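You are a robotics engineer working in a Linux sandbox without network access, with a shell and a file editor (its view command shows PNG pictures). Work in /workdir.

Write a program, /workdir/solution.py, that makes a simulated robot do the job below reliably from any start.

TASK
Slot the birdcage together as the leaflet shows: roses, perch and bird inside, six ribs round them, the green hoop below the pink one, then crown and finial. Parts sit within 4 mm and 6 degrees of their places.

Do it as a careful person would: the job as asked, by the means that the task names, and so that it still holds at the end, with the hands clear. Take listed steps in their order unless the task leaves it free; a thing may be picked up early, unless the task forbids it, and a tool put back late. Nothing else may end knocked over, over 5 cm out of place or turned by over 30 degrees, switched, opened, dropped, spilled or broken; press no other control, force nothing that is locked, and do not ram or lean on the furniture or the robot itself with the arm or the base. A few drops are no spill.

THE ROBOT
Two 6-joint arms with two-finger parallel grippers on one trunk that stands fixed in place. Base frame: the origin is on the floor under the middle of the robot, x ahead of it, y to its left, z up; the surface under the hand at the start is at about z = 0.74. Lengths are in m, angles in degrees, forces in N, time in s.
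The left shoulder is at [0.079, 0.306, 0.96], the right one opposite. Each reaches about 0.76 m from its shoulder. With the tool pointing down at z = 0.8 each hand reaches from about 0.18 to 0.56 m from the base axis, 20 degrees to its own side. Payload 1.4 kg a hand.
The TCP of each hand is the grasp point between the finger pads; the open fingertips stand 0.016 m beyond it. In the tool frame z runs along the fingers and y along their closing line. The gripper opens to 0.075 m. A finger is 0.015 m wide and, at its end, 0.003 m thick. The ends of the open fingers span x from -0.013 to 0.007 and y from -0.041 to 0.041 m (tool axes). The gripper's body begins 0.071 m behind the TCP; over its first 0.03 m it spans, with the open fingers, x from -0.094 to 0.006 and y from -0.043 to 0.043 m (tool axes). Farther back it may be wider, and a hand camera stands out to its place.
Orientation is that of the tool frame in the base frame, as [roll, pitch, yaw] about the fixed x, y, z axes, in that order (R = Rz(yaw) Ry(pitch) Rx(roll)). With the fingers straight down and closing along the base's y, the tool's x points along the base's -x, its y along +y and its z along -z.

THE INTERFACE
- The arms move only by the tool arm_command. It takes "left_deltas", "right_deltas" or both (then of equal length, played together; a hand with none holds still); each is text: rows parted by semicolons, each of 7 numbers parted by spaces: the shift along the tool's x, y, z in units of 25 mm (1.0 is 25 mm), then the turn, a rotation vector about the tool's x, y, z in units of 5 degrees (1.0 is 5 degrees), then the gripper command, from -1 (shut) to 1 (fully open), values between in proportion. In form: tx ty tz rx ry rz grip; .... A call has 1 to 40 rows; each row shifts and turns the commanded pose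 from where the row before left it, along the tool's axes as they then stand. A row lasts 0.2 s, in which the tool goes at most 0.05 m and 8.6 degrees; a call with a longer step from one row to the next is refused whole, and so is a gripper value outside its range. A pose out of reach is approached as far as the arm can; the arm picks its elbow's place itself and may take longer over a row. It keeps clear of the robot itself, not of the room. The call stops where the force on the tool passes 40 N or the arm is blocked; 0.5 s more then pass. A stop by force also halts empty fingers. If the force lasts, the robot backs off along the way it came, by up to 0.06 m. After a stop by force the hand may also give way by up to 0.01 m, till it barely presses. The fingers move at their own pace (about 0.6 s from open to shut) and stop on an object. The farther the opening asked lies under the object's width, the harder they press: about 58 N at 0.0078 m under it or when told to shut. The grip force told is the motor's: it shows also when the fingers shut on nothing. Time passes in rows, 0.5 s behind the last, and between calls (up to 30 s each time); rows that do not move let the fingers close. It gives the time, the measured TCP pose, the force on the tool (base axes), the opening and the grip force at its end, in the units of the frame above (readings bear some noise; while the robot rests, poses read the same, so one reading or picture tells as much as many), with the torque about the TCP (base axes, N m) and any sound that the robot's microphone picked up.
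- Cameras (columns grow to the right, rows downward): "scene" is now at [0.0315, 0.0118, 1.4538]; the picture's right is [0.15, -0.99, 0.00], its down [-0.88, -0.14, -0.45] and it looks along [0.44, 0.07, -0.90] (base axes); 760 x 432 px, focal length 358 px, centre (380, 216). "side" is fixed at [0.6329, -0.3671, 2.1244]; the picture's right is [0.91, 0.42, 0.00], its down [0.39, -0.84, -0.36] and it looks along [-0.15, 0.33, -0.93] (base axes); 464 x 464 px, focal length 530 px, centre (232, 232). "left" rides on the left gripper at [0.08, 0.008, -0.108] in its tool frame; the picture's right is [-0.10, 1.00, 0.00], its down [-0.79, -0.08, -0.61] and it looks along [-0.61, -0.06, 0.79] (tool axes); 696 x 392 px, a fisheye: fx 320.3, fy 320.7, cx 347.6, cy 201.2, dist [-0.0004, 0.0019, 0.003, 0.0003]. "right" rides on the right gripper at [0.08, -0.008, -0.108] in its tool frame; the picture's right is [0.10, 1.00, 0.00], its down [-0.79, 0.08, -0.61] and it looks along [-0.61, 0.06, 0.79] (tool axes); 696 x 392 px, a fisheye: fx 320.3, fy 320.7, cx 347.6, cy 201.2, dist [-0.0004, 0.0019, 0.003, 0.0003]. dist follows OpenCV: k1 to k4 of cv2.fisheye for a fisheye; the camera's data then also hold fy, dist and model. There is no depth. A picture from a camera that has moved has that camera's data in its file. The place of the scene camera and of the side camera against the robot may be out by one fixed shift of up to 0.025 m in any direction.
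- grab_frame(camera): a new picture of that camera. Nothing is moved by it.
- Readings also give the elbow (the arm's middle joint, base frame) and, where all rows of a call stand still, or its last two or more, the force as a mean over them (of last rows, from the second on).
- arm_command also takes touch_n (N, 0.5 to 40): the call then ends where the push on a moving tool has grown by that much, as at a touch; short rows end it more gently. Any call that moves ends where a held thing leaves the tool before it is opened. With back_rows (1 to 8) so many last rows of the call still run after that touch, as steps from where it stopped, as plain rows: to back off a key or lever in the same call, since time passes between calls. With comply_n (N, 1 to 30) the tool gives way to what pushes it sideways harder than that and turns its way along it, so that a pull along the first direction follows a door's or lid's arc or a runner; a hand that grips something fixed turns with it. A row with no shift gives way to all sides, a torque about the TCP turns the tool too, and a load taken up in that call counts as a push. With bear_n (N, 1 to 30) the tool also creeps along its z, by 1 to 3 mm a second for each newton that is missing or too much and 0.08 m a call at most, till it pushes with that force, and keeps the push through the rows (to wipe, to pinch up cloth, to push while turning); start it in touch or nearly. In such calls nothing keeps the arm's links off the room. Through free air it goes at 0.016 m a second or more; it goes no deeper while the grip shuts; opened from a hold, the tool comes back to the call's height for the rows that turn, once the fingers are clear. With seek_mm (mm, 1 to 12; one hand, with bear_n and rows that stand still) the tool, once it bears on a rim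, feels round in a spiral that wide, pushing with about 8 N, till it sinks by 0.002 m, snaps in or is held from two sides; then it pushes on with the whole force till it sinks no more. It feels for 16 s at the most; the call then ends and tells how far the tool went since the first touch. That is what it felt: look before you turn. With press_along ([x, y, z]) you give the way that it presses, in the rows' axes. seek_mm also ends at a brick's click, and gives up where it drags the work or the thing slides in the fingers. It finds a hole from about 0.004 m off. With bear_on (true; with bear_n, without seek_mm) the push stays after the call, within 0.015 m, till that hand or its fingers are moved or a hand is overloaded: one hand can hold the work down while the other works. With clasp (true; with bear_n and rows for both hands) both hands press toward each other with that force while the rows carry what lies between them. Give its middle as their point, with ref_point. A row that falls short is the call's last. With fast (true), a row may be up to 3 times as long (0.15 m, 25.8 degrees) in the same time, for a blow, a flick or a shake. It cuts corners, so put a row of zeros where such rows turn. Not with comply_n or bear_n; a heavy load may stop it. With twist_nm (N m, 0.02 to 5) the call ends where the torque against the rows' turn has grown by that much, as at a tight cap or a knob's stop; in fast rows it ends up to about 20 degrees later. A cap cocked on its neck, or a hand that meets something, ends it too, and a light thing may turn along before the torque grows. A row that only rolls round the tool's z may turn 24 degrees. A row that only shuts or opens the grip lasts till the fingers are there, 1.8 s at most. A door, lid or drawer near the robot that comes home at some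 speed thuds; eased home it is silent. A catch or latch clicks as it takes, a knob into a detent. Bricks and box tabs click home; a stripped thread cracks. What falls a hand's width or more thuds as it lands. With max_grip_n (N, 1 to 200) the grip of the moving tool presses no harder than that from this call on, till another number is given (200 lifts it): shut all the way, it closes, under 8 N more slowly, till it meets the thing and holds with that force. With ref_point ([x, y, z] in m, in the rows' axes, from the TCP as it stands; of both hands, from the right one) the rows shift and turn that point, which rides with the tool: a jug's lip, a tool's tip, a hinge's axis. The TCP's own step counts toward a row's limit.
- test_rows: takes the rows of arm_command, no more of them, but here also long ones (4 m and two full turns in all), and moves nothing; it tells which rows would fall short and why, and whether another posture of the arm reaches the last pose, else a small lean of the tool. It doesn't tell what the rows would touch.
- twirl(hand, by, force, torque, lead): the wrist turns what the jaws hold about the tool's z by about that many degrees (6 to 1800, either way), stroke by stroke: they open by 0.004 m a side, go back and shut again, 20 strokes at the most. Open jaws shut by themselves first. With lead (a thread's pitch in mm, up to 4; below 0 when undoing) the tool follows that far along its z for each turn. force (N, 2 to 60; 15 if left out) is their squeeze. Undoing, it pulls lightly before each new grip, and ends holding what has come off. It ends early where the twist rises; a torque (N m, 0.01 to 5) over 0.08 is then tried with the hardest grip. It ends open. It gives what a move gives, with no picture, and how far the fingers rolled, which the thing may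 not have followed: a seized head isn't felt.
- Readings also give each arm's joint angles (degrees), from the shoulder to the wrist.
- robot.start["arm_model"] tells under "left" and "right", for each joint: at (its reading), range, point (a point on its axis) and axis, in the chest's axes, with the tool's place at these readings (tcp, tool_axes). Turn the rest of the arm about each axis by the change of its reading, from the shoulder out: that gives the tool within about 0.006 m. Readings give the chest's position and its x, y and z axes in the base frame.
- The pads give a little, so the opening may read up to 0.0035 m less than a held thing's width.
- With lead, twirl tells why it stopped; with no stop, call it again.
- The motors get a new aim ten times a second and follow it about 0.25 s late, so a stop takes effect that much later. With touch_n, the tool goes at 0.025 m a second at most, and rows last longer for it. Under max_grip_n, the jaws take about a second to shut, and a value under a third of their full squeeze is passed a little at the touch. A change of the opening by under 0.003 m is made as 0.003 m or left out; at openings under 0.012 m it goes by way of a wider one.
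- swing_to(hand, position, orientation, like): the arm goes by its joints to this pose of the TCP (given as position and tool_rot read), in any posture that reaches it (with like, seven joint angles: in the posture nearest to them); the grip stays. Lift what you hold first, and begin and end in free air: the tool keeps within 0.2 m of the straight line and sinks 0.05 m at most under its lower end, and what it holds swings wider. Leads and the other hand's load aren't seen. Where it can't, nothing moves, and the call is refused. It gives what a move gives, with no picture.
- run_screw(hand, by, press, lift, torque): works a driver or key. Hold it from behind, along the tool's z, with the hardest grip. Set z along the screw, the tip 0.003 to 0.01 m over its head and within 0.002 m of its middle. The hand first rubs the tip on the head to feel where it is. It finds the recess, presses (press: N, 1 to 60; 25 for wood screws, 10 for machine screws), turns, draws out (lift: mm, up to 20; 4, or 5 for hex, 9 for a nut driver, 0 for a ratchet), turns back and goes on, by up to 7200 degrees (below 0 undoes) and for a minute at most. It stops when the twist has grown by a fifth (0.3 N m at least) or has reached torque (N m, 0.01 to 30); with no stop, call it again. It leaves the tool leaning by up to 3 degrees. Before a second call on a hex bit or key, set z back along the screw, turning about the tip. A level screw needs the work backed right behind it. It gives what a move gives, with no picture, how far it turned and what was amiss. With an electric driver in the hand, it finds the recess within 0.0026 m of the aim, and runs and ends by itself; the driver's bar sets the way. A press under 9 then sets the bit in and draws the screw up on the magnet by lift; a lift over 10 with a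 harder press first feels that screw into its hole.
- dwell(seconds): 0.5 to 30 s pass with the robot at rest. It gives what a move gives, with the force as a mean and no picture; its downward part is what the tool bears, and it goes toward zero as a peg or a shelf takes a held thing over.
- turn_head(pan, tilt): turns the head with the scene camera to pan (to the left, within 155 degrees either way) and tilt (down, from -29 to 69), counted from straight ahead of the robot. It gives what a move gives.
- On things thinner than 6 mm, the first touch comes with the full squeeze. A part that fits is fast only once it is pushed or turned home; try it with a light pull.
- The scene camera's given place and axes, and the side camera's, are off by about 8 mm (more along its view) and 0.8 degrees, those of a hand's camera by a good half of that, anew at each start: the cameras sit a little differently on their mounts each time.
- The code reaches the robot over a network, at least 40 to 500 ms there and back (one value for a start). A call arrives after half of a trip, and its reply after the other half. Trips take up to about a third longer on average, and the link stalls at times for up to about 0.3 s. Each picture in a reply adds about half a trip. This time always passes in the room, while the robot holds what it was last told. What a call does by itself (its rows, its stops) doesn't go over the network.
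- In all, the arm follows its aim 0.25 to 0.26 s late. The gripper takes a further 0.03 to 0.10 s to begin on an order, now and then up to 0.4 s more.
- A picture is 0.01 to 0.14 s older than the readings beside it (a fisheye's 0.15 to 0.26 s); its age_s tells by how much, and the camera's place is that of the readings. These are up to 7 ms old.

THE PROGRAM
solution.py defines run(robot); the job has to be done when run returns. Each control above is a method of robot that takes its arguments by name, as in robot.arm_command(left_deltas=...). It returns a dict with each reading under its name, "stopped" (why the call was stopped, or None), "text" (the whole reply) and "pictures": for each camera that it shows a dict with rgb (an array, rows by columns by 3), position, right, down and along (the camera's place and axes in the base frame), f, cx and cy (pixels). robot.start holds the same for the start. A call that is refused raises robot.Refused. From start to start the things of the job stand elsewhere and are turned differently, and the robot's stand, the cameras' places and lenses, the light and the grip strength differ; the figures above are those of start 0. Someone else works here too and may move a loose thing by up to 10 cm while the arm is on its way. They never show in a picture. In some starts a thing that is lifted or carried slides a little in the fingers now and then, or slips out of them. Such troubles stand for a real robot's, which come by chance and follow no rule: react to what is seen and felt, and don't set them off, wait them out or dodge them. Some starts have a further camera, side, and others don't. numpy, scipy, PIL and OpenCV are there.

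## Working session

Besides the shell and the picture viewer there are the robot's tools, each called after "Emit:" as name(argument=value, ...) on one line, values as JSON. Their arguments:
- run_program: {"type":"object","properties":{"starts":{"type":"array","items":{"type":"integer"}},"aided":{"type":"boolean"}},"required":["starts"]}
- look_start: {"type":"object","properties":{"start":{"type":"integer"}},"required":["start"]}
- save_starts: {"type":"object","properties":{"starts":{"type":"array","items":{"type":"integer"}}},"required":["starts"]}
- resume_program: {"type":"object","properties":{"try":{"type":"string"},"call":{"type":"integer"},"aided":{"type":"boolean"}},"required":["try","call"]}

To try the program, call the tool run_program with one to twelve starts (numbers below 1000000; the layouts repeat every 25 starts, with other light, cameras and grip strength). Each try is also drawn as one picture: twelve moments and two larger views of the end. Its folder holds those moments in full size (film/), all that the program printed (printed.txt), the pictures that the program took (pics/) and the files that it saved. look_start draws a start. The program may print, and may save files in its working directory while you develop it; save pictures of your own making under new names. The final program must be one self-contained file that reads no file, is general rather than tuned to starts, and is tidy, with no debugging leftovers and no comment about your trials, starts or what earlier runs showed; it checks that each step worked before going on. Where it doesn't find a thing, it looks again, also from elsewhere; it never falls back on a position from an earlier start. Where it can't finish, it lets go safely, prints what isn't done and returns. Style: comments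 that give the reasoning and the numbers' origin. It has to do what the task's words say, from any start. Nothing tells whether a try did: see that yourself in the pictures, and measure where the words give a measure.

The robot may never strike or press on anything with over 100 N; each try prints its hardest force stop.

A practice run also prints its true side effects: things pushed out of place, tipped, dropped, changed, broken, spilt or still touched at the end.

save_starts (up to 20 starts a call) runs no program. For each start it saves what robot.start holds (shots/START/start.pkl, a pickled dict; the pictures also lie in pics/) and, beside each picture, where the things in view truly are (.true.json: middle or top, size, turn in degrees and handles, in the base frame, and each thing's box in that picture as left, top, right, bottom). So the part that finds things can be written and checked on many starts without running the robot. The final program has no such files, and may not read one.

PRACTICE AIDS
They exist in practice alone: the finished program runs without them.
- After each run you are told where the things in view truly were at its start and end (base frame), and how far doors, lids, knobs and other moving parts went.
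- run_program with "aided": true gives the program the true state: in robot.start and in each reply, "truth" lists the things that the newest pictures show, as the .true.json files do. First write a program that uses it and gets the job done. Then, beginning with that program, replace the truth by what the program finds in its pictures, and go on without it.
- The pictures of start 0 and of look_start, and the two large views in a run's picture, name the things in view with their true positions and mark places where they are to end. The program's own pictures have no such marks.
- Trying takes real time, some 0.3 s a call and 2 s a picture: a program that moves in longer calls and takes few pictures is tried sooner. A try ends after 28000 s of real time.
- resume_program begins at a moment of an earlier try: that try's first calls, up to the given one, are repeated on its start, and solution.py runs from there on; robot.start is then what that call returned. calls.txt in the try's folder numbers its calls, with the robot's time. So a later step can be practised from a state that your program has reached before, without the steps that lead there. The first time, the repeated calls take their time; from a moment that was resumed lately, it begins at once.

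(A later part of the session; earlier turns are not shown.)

```bash
cd /workdir && cat src/g_room.py dev.py exp.py build.py tools/env.py tools/ed.py
```

```text
# ----------------------------------------------------------------------------------------------
# Clearance. An arm is a set of balls; what stands around is a cloud of surface points.
# ----------------------------------------------------------------------------------------------

CAMERA_RADIUS = 22


@functools.lru_cache(256)
def gripper_balls(opening):
    """Centres in the tool's frame and radii, for the fingers, the body, the camera and its stalk."""
    balls, z = [], 14.8
    while z > -62:
        back, thick = (np.interp(-z, -FINGER[:, 0], FINGER[:, k]) for k in (1, 2))
        r = thick / 2
        count = int((FINGER_FRONT - back - thick) / max(4, 1.4 * r)) + 2
        balls += [(x, side * (opening / 2 + r), z, r)
                  for x in np.linspace(FINGER_FRONT - r, back + r, count) for side in (-1, 1)]
        z -= max(3.5, 1.3 * r)
    balls += [(x, y, -75, 16) for x in (-8, -30, -52, -76) for y in (-35, -12, 12, 35)]
    balls += [(-44, 0, z, 32) for z in (-105, -130, -155, -180)]
    balls += [(x, 0, -120, 10) for x in (0, 15, 30, 45, 60)] + [(82, y, -110, CAMERA_RADIUS) for y in (-6, 6)]
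    balls = np.array(balls)
    return balls[:, :3], balls[:, 3]


OUTERMOST = np.array([[0, 0, 14, 0], [82, 0, -110, CAMERA_RADIUS], [-44, 0, -180, 32],
                      *([x, y, -75, 16] for x in (-8, -76) for y in (-35, 35))], float)


def place_all(poses, points):
    return points @ np.swapaxes(poses[:, :3, :3], 1, 2) + poses[:, None, :3, 3]


def arm_balls(hand, board, poses, opening, load=None):
    """The whole arm's balls in the board's frame, for an array of tool poses. load: a solid and its pose in the tool."""
    points, axes, _ = chain(hand, joints_for(hand, board @ poses)[0])
    shoulder, elbow, wrist, fork = points[:, 1], points[:, 2], points[:, 3], points[:, 4]
    links = np.stack([shoulder + s * (elbow - shoulder) for s in (0.4, 0.7, 1)]
                     + [elbow + s * (wrist - elbow) for s in (0.2, 0.4, 0.6, 0.8, 1)]
                     + [fork + out * axes[:, 4] for out in (35, 62)], 1)               # the wrist's yaw motor
    centres, radii = gripper_balls(round(opening))
    if load is not None:
        skin = carry(load[1], load[0].skin(5.0))
        centres, radii = np.r_[centres, skin], np.r_[radii, np.zeros(len(skin))]
    return (np.concatenate([place_all(poses, centres), carry(inverse(board), links)], 1),
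            np.r_[radii, 48, 48, 52, 48, 45, 45, 42, 42, 38, 42])


BEAM_FRONT, BEAM_Z = 165, (790, 856)      # base frame: the beam that both arms stand on, as their cameras see it
BEAM = Solid([(block([-50, BEAM_FRONT], [-450, 450], BEAM_Z), "dark")])
LEAFLET_FRONT = MAT[1] + 45               # the leaflet stands behind the mat


class Room:
    """What a hand has to keep clear of: things as (solid, pose) pairs, and perhaps the other arm's balls."""

    CUBE, CUBES, CORNER = 5, (140, 280, 70), np.array([-400, -700, -30])

    def __init__(self, board, things, other_arm=None):
        self.board, self.other_arm = board, other_arm
        self.tree = cKDTree(np.vstack([np.zeros((0, 3))] + [carry(T, solid.skin()) for solid, T in things]),
                            leafsize=32, balanced_tree=False, compact_nodes=False)
        self.field = np.zeros(self.CUBES, np.float32)         # distances from the cubes' middles, filled in as needed

    def _distance(self, points, slack=0.0):
        return np.minimum(self.tree.query(points, eps=slack, distance_upper_bound=95)[0], 95)

    def _rough_distance(self, points):
        cubes = np.clip(((points - self.CORNER) / self.CUBE).astype(int), 0, np.array(self.CUBES) - 1)
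        index = np.ravel_multi_index(np.moveaxis(cubes, -1, 0), self.CUBES)
        new = np.unique(index[self.field.flat[index] == 0])
        middles = (np.transpose(np.unravel_index(new, self.CUBES)) + 0.5) * self.CUBE + self.CORNER
        self.field.flat[new] = self._distance(middles, 0.15)
        return self.field.flat[index]

    def arm_gaps(self, centres, radii):
        others, sizes = self.other_arm
        return (cdist(centres.reshape(-1, 3), others) - sizes).min(1).reshape(centres.shape[:2]) - radii

    def ball_gaps(self, centres, radii, exact_under=None):
        """The gap round each ball of each row. It is exact for the row's nearest balls, or else under exact_under."""
        gap = self._rough_distance(centres) - radii
        near = gap < (np.minimum(gap.min(1, keepdims=True), 25) if exact_under is None else exact_under) + self.CUBE
        gap[near] = self._distance(centres[near]) - radii[np.nonzero(near)[1]]
        # It does no harm if a fingertip or a load grazes the mat, so for them it counts as a little lower.
        gap = np.minimum(gap, centres[..., 2] - ground_under(centres) - radii + 2.5 * (radii < 3))
        gap = np.minimum(gap, np.maximum(LEAFLET_FRONT - centres[..., 0], centres[..., 2] - 350) - radii)
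        x, _, z = np.moveaxis(carry(self.board, centres), -1, 0)
        # The robot refuses to bring a gripper's body within some 13 mm of the beam; the cameras' balls are ample as it is.
        beam = np.hypot(np.maximum(x - BEAM_FRONT, 0), z - np.clip(z, *BEAM_Z)) - np.where(radii == CAMERA_RADIUS, -5, 13)
        gap = np.minimum(gap, beam - radii)
        return gap if self.other_arm is None or not len(gap) else np.minimum(gap, self.arm_gaps(centres, radii))

    def gaps(self, centres, radii):
        """The least gap for each row of balls; gaps over 30 mm aren't told apart."""
        return np.minimum(self.ball_gaps(centres, radii).min(1), 30)

    def roughly_clear(self, poses, margin):
        """A quick first sieve for tool poses, by the gripper's outermost balls alone."""
        return self.gaps(place_all(poses, OUTERMOST[:, :3]), OUTERMOST[:, 3]) > margin

    def clearance(self, hand, poses, opening, load=None):
        """For each tool pose the least gap round the arm and its load."""
        return self.gaps(*arm_balls(hand, self.board, poses, opening, load)) if len(poses) else np.zeros(0)


def straight(A, B, step=10.0):
    """Poses on the straight way from A to B, without A."""
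    change = step_between(A, B)
    count = int(max(np.linalg.norm(change[:3]) / step, np.linalg.norm(change[3:]) / 3)) + 1
    return np.array([nudged(A, change * k / count) for k in range(1, count + 1)])


def evenly(a, b):
    """Postures at most 2 degrees apart that turn each joint evenly from a to b, without a."""
    count = int(np.abs(b - a).max() / 2) + 1
    return a + np.arange(1, count + 1)[:, None] / count * (b - a)


def grow_route(starts, goals, free):
    """Postures from one of the starts to one of the goals with free(a, b) between each two, or None.

    Two trees grow towards random postures and towards each other till they meet (RRT-Connect)."""
    trees, dice = [[[q] for q in starts], [[q] for q in goals]], np.random.default_rng(2)

    def extend(tree, target):
        route = min(tree, key=lambda r: np.abs(r[-1] - target).max())
        for q in [*evenly(route[-1], target)[5:-1:6], target]:
            if not free(route[-1], q):
                return route, False
            route = [*route, q]
            tree.append(route)
        return route, True

    for k in range(400):
        target = starts[0] + dice.random() * (goals[0] - starts[0]) + dice.normal(0, 15 + k / 10, 6)
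        one, _ = extend(trees[k % 2], np.clip(target, JOINT_LOW + 20, JOINT_HIGH - 10))
        two, met = extend(trees[1 - k % 2], one[-1])
        if met:
            rest = (one + two[-2::-1])[::-1 if k % 2 else 1]
            route = [rest.pop(0)]
            while rest:
                rest = rest[next(j for j in reversed(range(len(rest))) if j == 0 or free(route[-1], rest[j])):]
                route.append(rest.pop(0))
            return route
    return None


def find_way(room, hand, A, B, opening, load=None, share=1.0):
    """A way from A to B that stays in reach and keeps its distance from everything, or None.

    The hand and its load keep 20 mm off and the arm's links 28, or a share of that. Near either end a ball may come
    12 mm closer than it is there, but no closer than the closest of them; further on it has to gain room steadily."""
    ends, radii = arm_balls(hand, room.board, np.array([A, B]), opening, load)
    gaps, wanted = room.ball_gaps(ends, radii, 40), np.where(radii > 25, 28, 20) * share
    at_ends = np.maximum(gaps.min(1, keepdims=True), gaps - 12 / share ** 2) - 1.5
    least_room = min(3.0, *joints_for(hand, room.board @ np.array([A, B]))[1]) - 1

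    def fine(way):
        if joints_for(hand, room.board @ way)[1].min() < least_room:
            return False
        for k in range(min(4, len(way))):
            centres = arm_balls(hand, room.board, way[k::4], opening, load)[0]
            away = np.linalg.norm(centres[:, None] - ends, axis=-1)
            need = np.minimum(wanted, (at_ends + 0.25 * share * np.maximum(away - 25, 0)).min(1))
            if (room.ball_gaps(centres, radii, need) < need).any():
                return False
        return True

    def poses(postures):
        return inverse(room.board) @ chain(hand, postures)[2]

    def exits(T):
        """Postures that a straight move up or back along the fingers leads to."""
        moves = ((40, 0), (15, 40), (90, 0), (60, 60), (150, 0), (130, 70), (220, 30))
        stops = [U for up, back in moves for U in [shifted(T, Z * up - T[:3, 2] * back)] if fine(straight(T, U))]
        return joints_for(hand, room.board @ np.array([T, *stops]))[0]

    def free(a, b):
        return fine(poses(evenly(a, b)))

    starts, goals = exits(A), exits(B)
    pairs = sorted(itertools.product(starts, goals), key=lambda p: np.abs(np.diff([starts[0], *p, goals[0]], axis=0)).max(1).sum())
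    route = next((pair for pair in pairs if free(*pair)), None) or grow_route(starts, goals, free)
    if route is None:
        return find_way(room, hand, A, B, opening, load, 0.5) if share == 1 else None
    return np.concatenate([straight(A, poses(route[0])), *(poses(evenly(a, b)) for a, b in zip(route, route[1:])),
                           straight(poses(route[-1]), B)])
"""Development harness: loads src, records every call."""
import glob,pickle,time,sys,os,traceback
os.environ['OMP_NUM_THREADS']='1'; os.environ['OPENBLAS_NUM_THREADS']='1'
for _f in sorted(glob.glob('/workdir/src/*.py')): exec(compile(open(_f).read(),_f,'exec'))
cv2.setNumThreads(1)
np.set_printoptions(precision=1,suppress=True,linewidth=200)
_log=open('log.txt','a'); _t0=time.time()
def log(*a):
    print('%5.0f'%(time.time()-_t0),*[('%.2f'%x if isinstance(x,(float,np.floating)) else x) for x in a],file=_log,flush=True)
_print=print
def print(*a,**k):
    _print(*a,**k)
    if 'file' not in k: log('PRINT',*a)
class Recorder:
    def __init__(s,robot): s._r=robot; s.start=robot.start; s.Refused=robot.Refused; s.calls=0; s.shots=0; s.last=robot.start; s.truth=robot.start.get('truth'); s.f=open('calls.pkl','ab')
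    def __getattr__(s,name):
        def call(**k):
            r=getattr(s._r,name)(**k); s.calls+=1
            if r.get('truth'): s.truth=r['truth']
            pickle.dump((name,k,{a:b for a,b in r.items() if a not in('pictures','text')}),s.f); s.f.flush()
            if name=='grab_frame':
                s.shots+=1; s.pic=r['pictures'][k['camera']]
            elif name!='test_rows':
                s.last=r; h='left' if 'left_deltas' in k else 'right'
                o={a:b for a,b in k.items() if not a.endswith('deltas')}
                snd=[l for l in r['text'].split('\n') if 'sound' in l.lower() or 'heard' in l.lower()]
                log('     #%d'%s.calls,name[:3],h[0],k.get(h+'_deltas','').count(';')+1,o or '','F',np.array(r[h+'_wrist_force']).round(0),'w %.1f/%.0fN'%(r[h+'_grip_width']*1000,r[h+'_grip_force']),r['stopped'] or '',*snd)
            return r
        return call
JOB=None
def th(T): z=T[:3,2]; return '%d/%d/r%d'%(round(angle_between(z,-Z)),round(np.degrees(np.arctan2(z[1],z[0]))),round(T[2,0]*10))
def gs(s): return '%s w%s @%s %s open %s c%.1f'%(s.hand[0],s.grasp and s.grasp.width,s.grasp and carry(s.grasp.G,Z*7).round().astype(int).tolist(),th(s.tool) if s.tool is not None else '',s.opening,s.cost)
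def ps(T): return 'None' if T is None else '%s tilt %.1f yaw %.1f'%(T[:3,3],angle_between(T[:3,2],Z),np.degrees(np.arctan2(T[1,0],T[0,0]))) + (' axis %.0f'%np.degrees(np.arctan2(T[1,2],T[0,2])) if T[2,2]<.95 else '')
_look=Rig.look
def look(self,cam,things=()):
    before=self.tool(cam) if cam in HANDS else None; b0=self.board; v=_look(self,cam,things); r=self.robot; v.n=r.shots
    pic=dict(r.pic); pic['rgb']=np.asarray(pic['rgb'],np.uint8)
    pickle.dump(dict(pic=pic,cam=cam,read={k:x for k,x in r.last.items() if k not in('pictures','text')},T=v.T,tool=getattr(v,'tool',None),located=v.located,white=self.white[cam],opening=getattr(v,'opening',0),board=self.board,truth=r.truth,call=r.calls,
        screens=[(round(self.opening(h)),self.tool(h)) for h in HANDS],arms=v.arms,parts=[(p.kind,p.T,p.place) for p in JOB.parts],hold=JOB.hold and (JOB.hold.hand,JOB.parts.index(JOB.hold.part),JOB.hold.P)),open('shot%03d.pkl'%r.shots,'wb'))
    log('     #%d'%r.calls,'shot',r.shots,cam[0],'NOT LOCATED' if not v.located else '' if before is None else step_between(before,v.tool),'' if b0 is self.board else 'BOARD MOVED %s'%step_between(b0,self.board)); return v
Rig.look=look
def wrap(name,before=None,after=None):
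    f=getattr(Job,name)
    def g(self,*a,**k):
        if before: log('  '+name,before(self,*a,**k))
        r=f(self,*a,**k)
        if after: log('   ='+name,after(self,r,*a,**k))
        return r
    setattr(Job,name,g)
def save(J,tag):
    g=J.rig; h=J.hold
    d=dict(calls=g.robot.calls,shots=g.robot.shots,rig={k:v for k,v in vars(g).items() if k not in('robot','first_views','finger_views','error','reply')},reply={k:v for k,v in g.reply.items() if k!='pictures'},
      error={k:vars(e) for k,e in g.error.items()},parts=[{k:v for k,v in vars(p).items() if k not in('solid','views')} for p in J.parts],hold=h and dict(vars(h),part=J.parts.index(h.part)),
      job={k:v for k,v in vars(J).items() if k not in('rig','hold','parts')})
    pickle.dump(d,open('state%04d.pkl'%g.robot.calls,'wb')); return '%s [state %d] t=%.0f'%(tag,g.robot.calls,g.reply['clock'])
def restore(path,robot):
    global JOB
    d=pickle.load(open(path,'rb')); J=JOB=Job.__new__(Job); g=J.rig=Rig.__new__(Rig); vars(g).update(d['rig']); g.robot=robot; g.reply=robot.last=d['reply']; g.first_views=[]; g.finger_views={h:[None]*4 for h in HANDS}
    robot.calls,robot.shots=d['calls'],d['shots']; g.error={}; vars(J).update(d['job'])
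    for k,e in d['error'].items(): g.error[k]=ArmError.__new__(ArmError); vars(g.error[k]).update(e)
    J.parts=[Part(p['kind']) for p in d['parts']]
    for p,q in zip(J.parts,d['parts']): vars(p).update(q)
    J.hold=None
    if d['hold']: J.hold=Hold.__new__(Hold); vars(J.hold).update(d['hold']); J.hold.part=J.parts[d['hold']['part']]
    return J
_init=Job.__init__
def init(self,robot):
    global JOB
    JOB=self; _init(self,robot); log('board',ps(self.rig.board))
Job.__init__=init
_n=[None]
def mark(J,n):
    if n!=_n[0]: _n[0]=n; log('FILL',n,PLACES[n][0],'t=%.0f'%J.rig.reply['clock'])
    return save(J,'')
wrap('fetch',mark); wrap('pass_on',mark); wrap('audit',lambda J:save(J,''))
_refit=Job.refit
def refit(J,p,*a):
    f=_refit(J,p,*a); log('   =refit',p.kind,'sup %.2f n %d'%(f.support,f.count),'off',(f.T-PLACES[p.place][1])[:3,3] if p.place is not None else '',np.round(difference(p.kind,PLACES[p.place][1],f.T)[1],1) if p.place is not None else ps(f.T)); return f
Job.refit=refit
wrap('pick',lambda J,p,s:'%s at %s: %s'%(p.kind,ps(p.T),gs(s)))
wrap('sight',None,lambda J,r,p,v:'%s %s'%(r,ps(p.T)))
wrap('hand_over',lambda J,m:'giver %s %s taker %s c%.1f'%(th(m.giver_tool),m.giver_tool[:3,3].round(),gs(m.taker),m.cost))
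wrap('set_down',lambda J,s:gs(s)); wrap('put_down',lambda J:'')
wrap('insert',lambda J,n,s:gs(s))
wrap('search',lambda J,kind=None,earlier=():kind,lambda J,r,*a,**k:'lost %s'%[p.kind for p in J.lost()])
wrap('watch',None,lambda J,r,h,*a:'%s %s %s'%(r,th(J.rig.tool(h)),J.rig.tool(h)[:3,3].round()))
_measure=Job.measure
def measure(J,*w):
    P=J.hold.P; r=_measure(J,*w); h=J.hold; kind=h.part.kind; T=h.part.T
    n=next((k for k in range(len(PLACES)) if not J.filling(k)),0); tip=carry(T,-Z*ENTRY[kind]*(kind in PEG_DEPTH or kind=='rib'))-J.target(n)[:3,3]
    log('   =measure sup %.2f dP %s'%(h.support,step_between(P,h.P)),'tip %s h %.1f lean %s'%(tip[:2],T[2,3]-J.target(n)[2,3],(turn_of(swing(Z,T[:3,2]))[:2] if kind in ROUND else min((step_between(J.target(n)@t,T)[3:] for t in twins(kind)),key=np.linalg.norm))) if np.hypot(*tip[:2])<25 else ps(T))
    return r
Job.measure=measure
wrap('verify',None,lambda J,r,p,n,v:'%s off %s'%(p.kind,np.round(difference(p.kind,J.target(n),p.T),1)))
PATIENCE=1900
_run=run
def run(robot):
    if robot.start['clock']>0:
        J=restore(open('/workdir/resume.txt').read().strip(),robot); J.assemble(); J.finish()
    else: _run(robot)
"""build.py [dev]: solution.py = the src files in order; with dev, the recorder is appended."""
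import glob,sys
text=''.join(open(f).read().rstrip('\n')+'\n\n\n' for f in sorted(glob.glob('/workdir/src/*.py'))).rstrip('\n')+'\n'
if 'dev' in sys.argv:
    dev=open('/workdir/dev.py').read(); dev=dev[dev.index('cv2.setNumThreads'):]
    text='import os\nos.environ["OMP_NUM_THREADS"]="1"; os.environ["OPENBLAS_NUM_THREADS"]="1"\n'+text+'\n\nimport pickle,time,sys,traceback\n'+dev+'\n'+open('/workdir/exp.py').read()+'''
_inner=run
def run(robot):
    try: _inner(Recorder(robot))
    except Exception:
        log(traceback.format_exc()); raise
'''
open('/workdir/solution.py','w').write(text); compile(text,'solution.py','exec'); print(text.count('\n'),'lines')
import sys,glob,pickle,time,json,os
for _f in sorted(glob.glob('/workdir/src/*.py')): exec(compile(open(_f).read(),_f,'exec'))
np.set_printoptions(precision=2,suppress=True,linewidth=200)
_o=dict(globals()); exec(open('/workdir/tools/old_board.py').read(),_o); old_locate=_o['locate_camera']
def rundir(run):
    a=str(run).split('s'); return sorted(glob.glob(f'/workdir/runs/{int(a[0]):03d}_start'+(a[1] if len(a)>1 else '*')))[0]
def load(run,n): return pickle.load(open(f'{rundir(run)}/shot{int(n):03d}.pkl','rb'))
def start(s): return pickle.load(open(f'/workdir/shots/{s}/start.pkl','rb'))
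def truth(s):
    out={}
    for f in sorted(glob.glob(f'/workdir/shots/{s%25}/pics/*.true.json')):
        for t in json.load(open(f))['things']: out[(t['name'],tuple(t['centre']))]=t
    return list(out.values())
def true_board(s):
    t=[t for t in truth(s) if t['name']=='green hoop'][0]; c=np.array(t['centre'])*1000
    return pose(p=[c[0]-10,c[1]+187,746])
def read_pose(rd,h): return pose(Rotation.from_euler('xyz',rd[h+'_tool_rot'],degrees=True).as_matrix(),np.array(rd[h+'_position'])*1000)
_s=open('/workdir/tools/meas.py').read(); exec(_s[_s.index('def ortho'):_s.index('def loc6')])
def loc(run,n):
    d=load(run,n); v=View(d['pic']); B=true_board(int(rundir(run).split('start')[1])); g=inverse(B)@v.told
    r=old_locate(v,g,(12,3)); v.T=r[0] if r else g; v.ok=r is not None; v.read=d['read']; v.tool=inverse(B)@read_pose(d['read'],d['cam']) if d['cam'] in('left','right') else None; v.guess=g; v.hand=d['cam']
    v.opening=d['read'][d['cam']+'_grip_width']*1000 if d['cam'] in HANDS else 0; balance(v)
    return v
def balance(v):
    w=white_of(v); v.balanced=v.rgb/(w if w is not None else np.float32([180,180,180])); return v
def overlay(v,items,centre,half=34,S=300,screens=(),gamma=.75,dots=True):
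    c=v.pixels(centre); h=half*v.f[0]/np.linalg.norm(centre-v.T[:3,3]); k=2*h/S; sg=-1 if v.dist is not None else 1
    im=cv2.warpAffine(v.rgb[:,:,::-1].copy(),np.array([[sg*k,0,c[0]-sg*h],[0,sg*k,c[1]-sg*h]]),(S,S),flags=cv2.INTER_CUBIC|cv2.WARP_INVERSE_MAP)
    im=np.uint8(255*np.clip(im/255,0,1)**gamma).copy()
    for j,(solid,T) in enumerate(items):
        for p in (v.pixels(outline(solid,T,v,[*v.screens,*screens],2.5)[0])-c)*sg/k+S/2: cv2.circle(im,tuple(np.int32(p*16)),12,((0,0,255),(0,255,255),(255,255,0))[j%3],-1,cv2.LINE_AA,4)
    return im
def shot(run,n):
    d=load(run,n); v=View(d['pic']); v.T=d['T']; v.tool=d['tool']; v.located=d['located']; v.balanced=v.rgb/d['white']; v.opening=d['opening']; v.hand=d['cam']; v.d=d; v.n=n
    v.screens=[(gripper_solid(round(v.opening)),v.tool)] if v.tool is not None else []
    if 'screens' in d: v.screens=[(gripper_solid(o),T) for o,T in d['screens']]+[(BEAM,inverse(d['board']))]; v.arms=d['arms']; v.parts=d['parts']
    return v
def calls(run):
    f=open(rundir(run)+'/calls.pkl','rb'); out=[]
    while True:
        try: out.append(pickle.load(f))
        except EOFError: return out

def known(v,*but): return [(FIXTURES,np.eye(4))]+[(SOLIDS[k],T) for i,(k,T,_) in enumerate(v.parts) if T is not None and i not in but]
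def ps(T): return 'None' if T is None else '%s tilt %.1f yaw %.1f'%(T[:3,3].round(1),angle_between(T[:3,2],Z),np.degrees(np.arctan2(T[1,0],T[0,0])))
def th(T): z=T[:3,2]; return '%d/%d/r%d'%(round(angle_between(z,-Z)),round(np.degrees(np.arctan2(z[1],z[0]))),round(T[2,0]*10))
def gs(s): return '%s w%s @%s %s open %s c%.1f'%(s.hand[0],s.grasp and s.grasp.width,s.grasp and carry(s.grasp.G,Z*7).round().astype(int).tolist(),th(s.tool) if s.tool is not None else '',s.opening,s.cost)
def montage(ims,cols=4,name='a'):
    ims=list(ims)
    while len(ims)%cols: ims.append(0*ims[0])
    cv2.imwrite('/workdir/v/%s.png'%name,np.vstack([np.hstack(ims[i:i+cols]) for i in range(0,len(ims),cols)]))
def edit(p, *pairs):
    p='/workdir/'+p; s=open(p).read()
    for old,new in pairs:
        if isinstance(old,tuple):
            a=s.index(old[0]); b=s.index(old[1],a) if old[1] else len(s); s=s[:a]+new+s[b:]
        else:
            assert s.count(old)==1,(p,old,s.count(old)); s=s.replace(old,new)
    open(p,'w').write(s)
```

```bash
cd /workdir && rm -rf src_v3 && cp -r src src_v3 && grep -n "FIXTURES\|MARKS\|FLOOR_RADIUS\|PLACES\[" src/*.py | grep -v "^src/l_job.py.*PLACES\[number\]\[0\]" ; ls runs | tail -20; cat tools/t48.py tools/t53.py; cat tools/t46.py
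```

```text
src/c_board.py:11:FLOOR_RADIUS, FLOOR_TOP = 82, 25.2
src/c_board.py:31:    z = np.where(np.hypot(points[..., 0], points[..., 1]) < FLOOR_RADIUS + grow, FLOOR_TOP, ground_under(points, grow))
src/c_board.py:54:        bare &= np.hypot(*(eye[:2] + slope * (eye[2] - share * FLOOR_TOP)).T) > FLOOR_RADIUS
src/e_shapes.py:155:FIXTURES = Solid([(lathe([(0, FLOOR_RADIUS), (FLOOR_TOP, FLOOR_RADIUS)], 48), "white"),
src/e_shapes.py:156:                  (lathe([(0, FLOOR_RADIUS + 4), (5, FLOOR_RADIUS + 4)], 48), "white")]
src/f_fit.py:183:    circle(Z * FLOOR_TOP, FLOOR_RADIUS, "white"), circle(Z * FLOOR_TOP, 3.55, "hole")
src/f_fit.py:196:MARKS = board_marks()
src/f_fit.py:202:    points, tangents, outward, colours = MARKS
src/f_fit.py:213:    keep[keep] = unhidden(view, points[keep] + 0.3 * Z, [(FIXTURES, np.eye(4)), *view.screens, *screens], 3)
src/l_job.py:49:        return [(FIXTURES, np.eye(4))] + [(p.solid, p.T) for p in self.parts if p.T is not None and p not in but]
src/l_job.py:68:        kind, T = PLACES[number]
src/l_job.py:70:        return pose(T[:3, :3], carry(bearer.T, (T - PLACES[bearer.place][1])[:3, 3])) if bearer else T
src/l_job.py:392:                drift = (part.T - PLACES[number][1])[:3, 3] * [1, 1, 0]
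012_start13
012_start7
013_start13
013_start7
014_start10
014_start11
014_start12
014_start13
014_start14
014_start17
014_start22
014_start7
015_start36
015_start39
015_start42
015_start48
016_start25
016_start28
016_start30
016_start44
# smoke test: replays the pictures of a run into the present code. usage: t48.py RUN state...
exec(open('/workdir/tools/t46.py').read().split("class NoError")[0])
import traceback
os.chdir('/tmp')
_d=open('/workdir/dev.py').read(); exec(_d[_d.index('def restore'):_d.index('_init=Job')])
run_=sys.argv[1]
class Replay(Bot):
    def __init__(s): s.n=s.rows=0; s.trace=[]; s.clock=0; s.block=dict.fromkeys(HANDS,0.)
    def set(s,rd): s.T={h:read_pose(rd,h) for h in HANDS}; s.w={h:rd[h+'_grip_width']*1000 for h in HANDS}
    def grab_frame(s,camera):
        for k in range(s.shots+1,s.shots+6):
            d=load(run_,k)
            if d['cam']==camera: break
        else: raise SystemExit('no shot')
        s.shots=k; s.set(d['read']); J.rig.reply=s.reply(); J.rig.aim={h:J.rig.reading(h) for h in HANDS}; print('shot',k,camera[0],end='; ')
        return dict(pictures={camera:d['pic']})
_co=Job.close_on
def close_on(s,p,st): s.rig.robot.block[st.hand]=st.grasp.width; h=_co(s,p,st); s.rig.robot.block[OTHER[st.hand]]=0; return h
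Job.close_on=close_on
_lg=Job.let_go
def let_go(s,st): s.rig.robot.block[st.hand]=0; _lg(s,st)
Job.let_go=let_go
_m=Job.measure
def measure(s,*w):
    r=_m(s,*w); print('measure %.2f'%s.hold.support,[v.located for v in r],ps(s.hold.part.T)); return r
Job.measure=measure
for n in map(int,sys.argv[2:]):
    R=Replay(); J=restore('%s/state%04d.pkl'%(rundir(run_),n),R) if False else None
    d=pickle.load(open('%s/state%04d.pkl'%(rundir(run_),n),'rb')); d.setdefault('job',{}); d['job'].setdefault('failed',[]); d['job'].setdefault('audit_due',False)
    if d['hold']: d['hold'].setdefault('plain',True); d['hold'].setdefault('troubles',0)
    pickle.dump(d,open('/tmp/st.pkl','wb')); J=restore('/tmp/st.pkl',R); R.set(J.rig.reply); J.failed=[]
    if J.hold: R.block[J.hold.hand]=J.hold.width
    number=next(k for k in range(15) if not J.filling(k)); print('\n== state',n,number,PLACES[number][0])
    try:
        for _ in range(4):
            if J.filling(number): break
            try: J.pass_on(number) if J.hold else J.fetch(number)
            except Trouble as e: print('TROUBLE',e); J.regain(); break
        if not J.hold: J.audit(); print('audit',[(p.kind,p.amiss) for p in J.parts if p.place is not None])
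    except SystemExit as e: print(e)
    except Exception: traceback.print_exc()
exec(open('/workdir/tools/env.py').read())
run_='16s28'; ims=[]
for n in (146,148,150,152,154):
    own,w=shot(run_,n),shot(run_,n+1); hand,i,P=w.d['hold']; tool=own.tool; kn=known(w,i); own.screens=w.screens; solid=SOLIDS['rib']
    def fit(pivot,mm,deg,views=(own,w)):
        T=tool@nudged(P,np.r_[0,0,0,0,pivot,0],Z*7); sp=spread_at(spread_of(mm,deg,tool[:3,:3]),T[:3,3]-carry(tool,Z*7))
        return fit_solid(solid,T,sp,views,kn)
    def each(T): return [(lambda f:'%.2f/%d'%(f.support,f.count))(fit_solid(solid,T,spread_of(.01,.01),[v],kn,rounds=1)) for v in (own,w)]
    print(n)
    for a in [(0,[1.2,.7,1.2],np.array([1,1.5,1])),(0,[4,1,4],[2.5,4.5,2.5]),(-10,[4,1,4],[2.5,4.5,2.5]),(10,[4,1,4],[2.5,4.5,2.5])]:
        f=fit(*a); print('  ',a[0],'%.2f'%f.support,each(f.T),step_between(P,inverse(tool)@f.T),ps(f.T))
    ims+=[overlay(v,[(solid,f.T)],carry(f.T,solid.middle),110,380) for v in (own,w)]
montage(ims[:8],4)
# kinematic dry run with travel. usage: t46.py [-v] layouts...
exec(open('/workdir/tools/env.py').read())
PIC=start(0)['pictures']; BASE={h:View(PIC[h]) for h in HANDS}
class Bot:
    Refused=KeyError
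    def __init__(s,st): s.T={h:read_pose(st,h) for h in HANDS}; s.w=dict.fromkeys(HANDS,75.); s.block=dict.fromkeys(HANDS,0.); s.clock=0; s.n=0; s.rows=0; s.trace=[]
    def reply(s):
        r=dict(stopped=None,clock=s.clock)
        for h in HANDS: r.update({h+'_position':s.T[h][:3,3]/1000,h+'_tool_rot':Rotation.from_matrix(s.T[h][:3,:3]).as_euler('xyz',degrees=True),h+'_grip_width':s.w[h]/1000})
        return r
    def arm_command(s,**k):
        h='left' if 'left_deltas' in k else 'right'; rows=np.array([x.split() for x in k[h+'_deltas'].split(';')],float)
        for r in rows:
            assert np.linalg.norm(r[:3])*25<50 and np.linalg.norm(r[3:6])*5<8.6
            s.T[h]=s.T[h]@pose(turn(r[3:6]*5),r[:3]*25); s.w[h]=max((r[6]+1)*37.5,s.block[h]); s.trace.append((h,s.T[h]))
            if joints_for(h,s.T[h])[1]<-1: print('  OUT OF REACH',h,joints_for(h,s.T[h]))
        s.clock+=.2*len(rows)+.8; s.n+=1; s.rows+=len(rows); return s.reply()
class NoError:
    last_joints=np.zeros(6)
    def true_pose(s,r): return r,np.eye(6)
    def reading_for(s,T): return T
    def moved_to(s,r): pass
class FakeRig(Rig):
    def __init__(s,n,board):
        s.robot=Bot(start(n)); s.reply=s.robot.reply(); s.board=board; s.error={h:NoError() for h in HANDS}; s.mount=MOUNT; s.aim={h:s.reading(h) for h in HANDS}; s.asked=dict.fromkeys(HANDS,WIDEST); s.pics=0
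    def look(s,h,things=()):
        v=copy.copy(BASE[h]); s._expect(h,v); v.located=True; s.pics+=1; return v
def levelled(k,T): return at_rest(k,T,T[:3,3]+Z*100)
def gs(s): return '%s w%d @%s %s o%d c%.1f'%(s.hand[0],s.grasp.width,str(carry(s.grasp.G,Z*7).round().astype(int).tolist()).replace(' ',''),th(s.tool),s.opening,s.cost)
_fw=find_way; _gr=grow_route
def grow_route(*a):
    t=time.time(); r=_gr(*a); print('[RRT %s %.0fs]'%(r and len(r),time.time()-t),end=' '); return r
def find_way(*a):
    if len(a)==7: print('[HALF]',end=' ')
    return _fw(*a)
class Dry(Job):
    def __init__(s,n):
        d=pickle.load(open('/workdir/layouts/%d.pkl'%n,'rb')); s.rig=FakeRig(n,d['board']); s.hold=None; s.failed=[]; s.audit_due=False; s.parts=[Part(k) for k,_ in PLACES]; s.n=n; s.last=None; s.t0=time.time()
        for k,T in d['parts']+[('rib',T) for T in IN_RACK]+list(ON_RAILS.items()): s.lost(k)[0].T=levelled(k,T)
        for h in HANDS: s.park(h)
    def sight(s,p,v): p.T=levelled(p.kind,p.T); return True
    def refit(s,p,*a): return Fit(p.T,np.eye(6),.9,100)
    def measure(s,*w):
        h=s.hold; g=s.rig; T=g.tool(h.hand)@h.P
        if s.goal is not None and T[2,3]<s.goal: g.robot.T[h.hand]=shifted(g.robot.T[h.hand],Z*(s.goal-T[2,3])); g.reply=g.robot.reply(); g.aim[h.hand]=g.reading(h.hand)
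        s.things(); return [s.look(c) for c in (h.hand,*w)]
    goal=None
    def close_on(s,p,st): s.rig.robot.block[st.hand]=st.grasp.width; h=Job.close_on(s,p,st); s.rig.robot.block[OTHER[st.hand]]=0; return h
    def let_go(s,st): s.rig.robot.block[st.hand]=0; Job.let_go(s,st)
    def fetch(s,n):
        if n!=s.last: print('\n%d %s t%d/%ds:'%(s.n,PLACES[n][0][:6],s.rig.robot.clock,time.time()-s.t0),end=' '); s.last=n
        Job.fetch(s,n)
    def pick(s,p,st): print('PICK',p.kind[0],gs(st),end=' '); Job.pick(s,p,st)
    def hand_over(s,m): print('-> meet %.1f'%m.cost,th(m.giver_tool),gs(m.taker),end=' '); Job.hand_over(s,m)
    def set_down(s,st): print('-> down',th(st.tool),end=' '); Job.set_down(s,st)
    def insert(s,n,st):
        print('-> in',th(st.tool),'o%d c%.1f'%(st.opening,st.cost),end=' '); s.goal=s.target(n)[2,3]
        try: Job.insert(s,n,st)
        finally: s.goal=None
    def watch(s,*a):
        r=Job.watch(s,*a)
        if not r: print('[NO WATCH]',end=' ')
        return r
    def search(s,kind=None,earlier=()): raise SystemExit('search')
    def regain(s):
        s.tr=getattr(s,'tr',0)+1; Job.regain(s)
        if s.tr>6: raise SystemExit('too many')
def fit_solid(solid,T,*a,**k): return Fit(T,np.eye(6),.9,100)
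if __name__=='__main__':
  for n in [int(a) for a in sys.argv[1:] if a.isdigit()]:
    J=Dry(n)
    try: J.assemble(); J.finish()
    except SystemExit as e: print(e)
    b=J.rig.robot; print('\n%d DONE %d/15 clock %d calls %d rows %d pics %d cpu %d'%(n,sum(p.place is not None for p in J.parts),b.clock,b.n,b.rows,J.rig.pics,time.time()-J.t0),flush=True)
```

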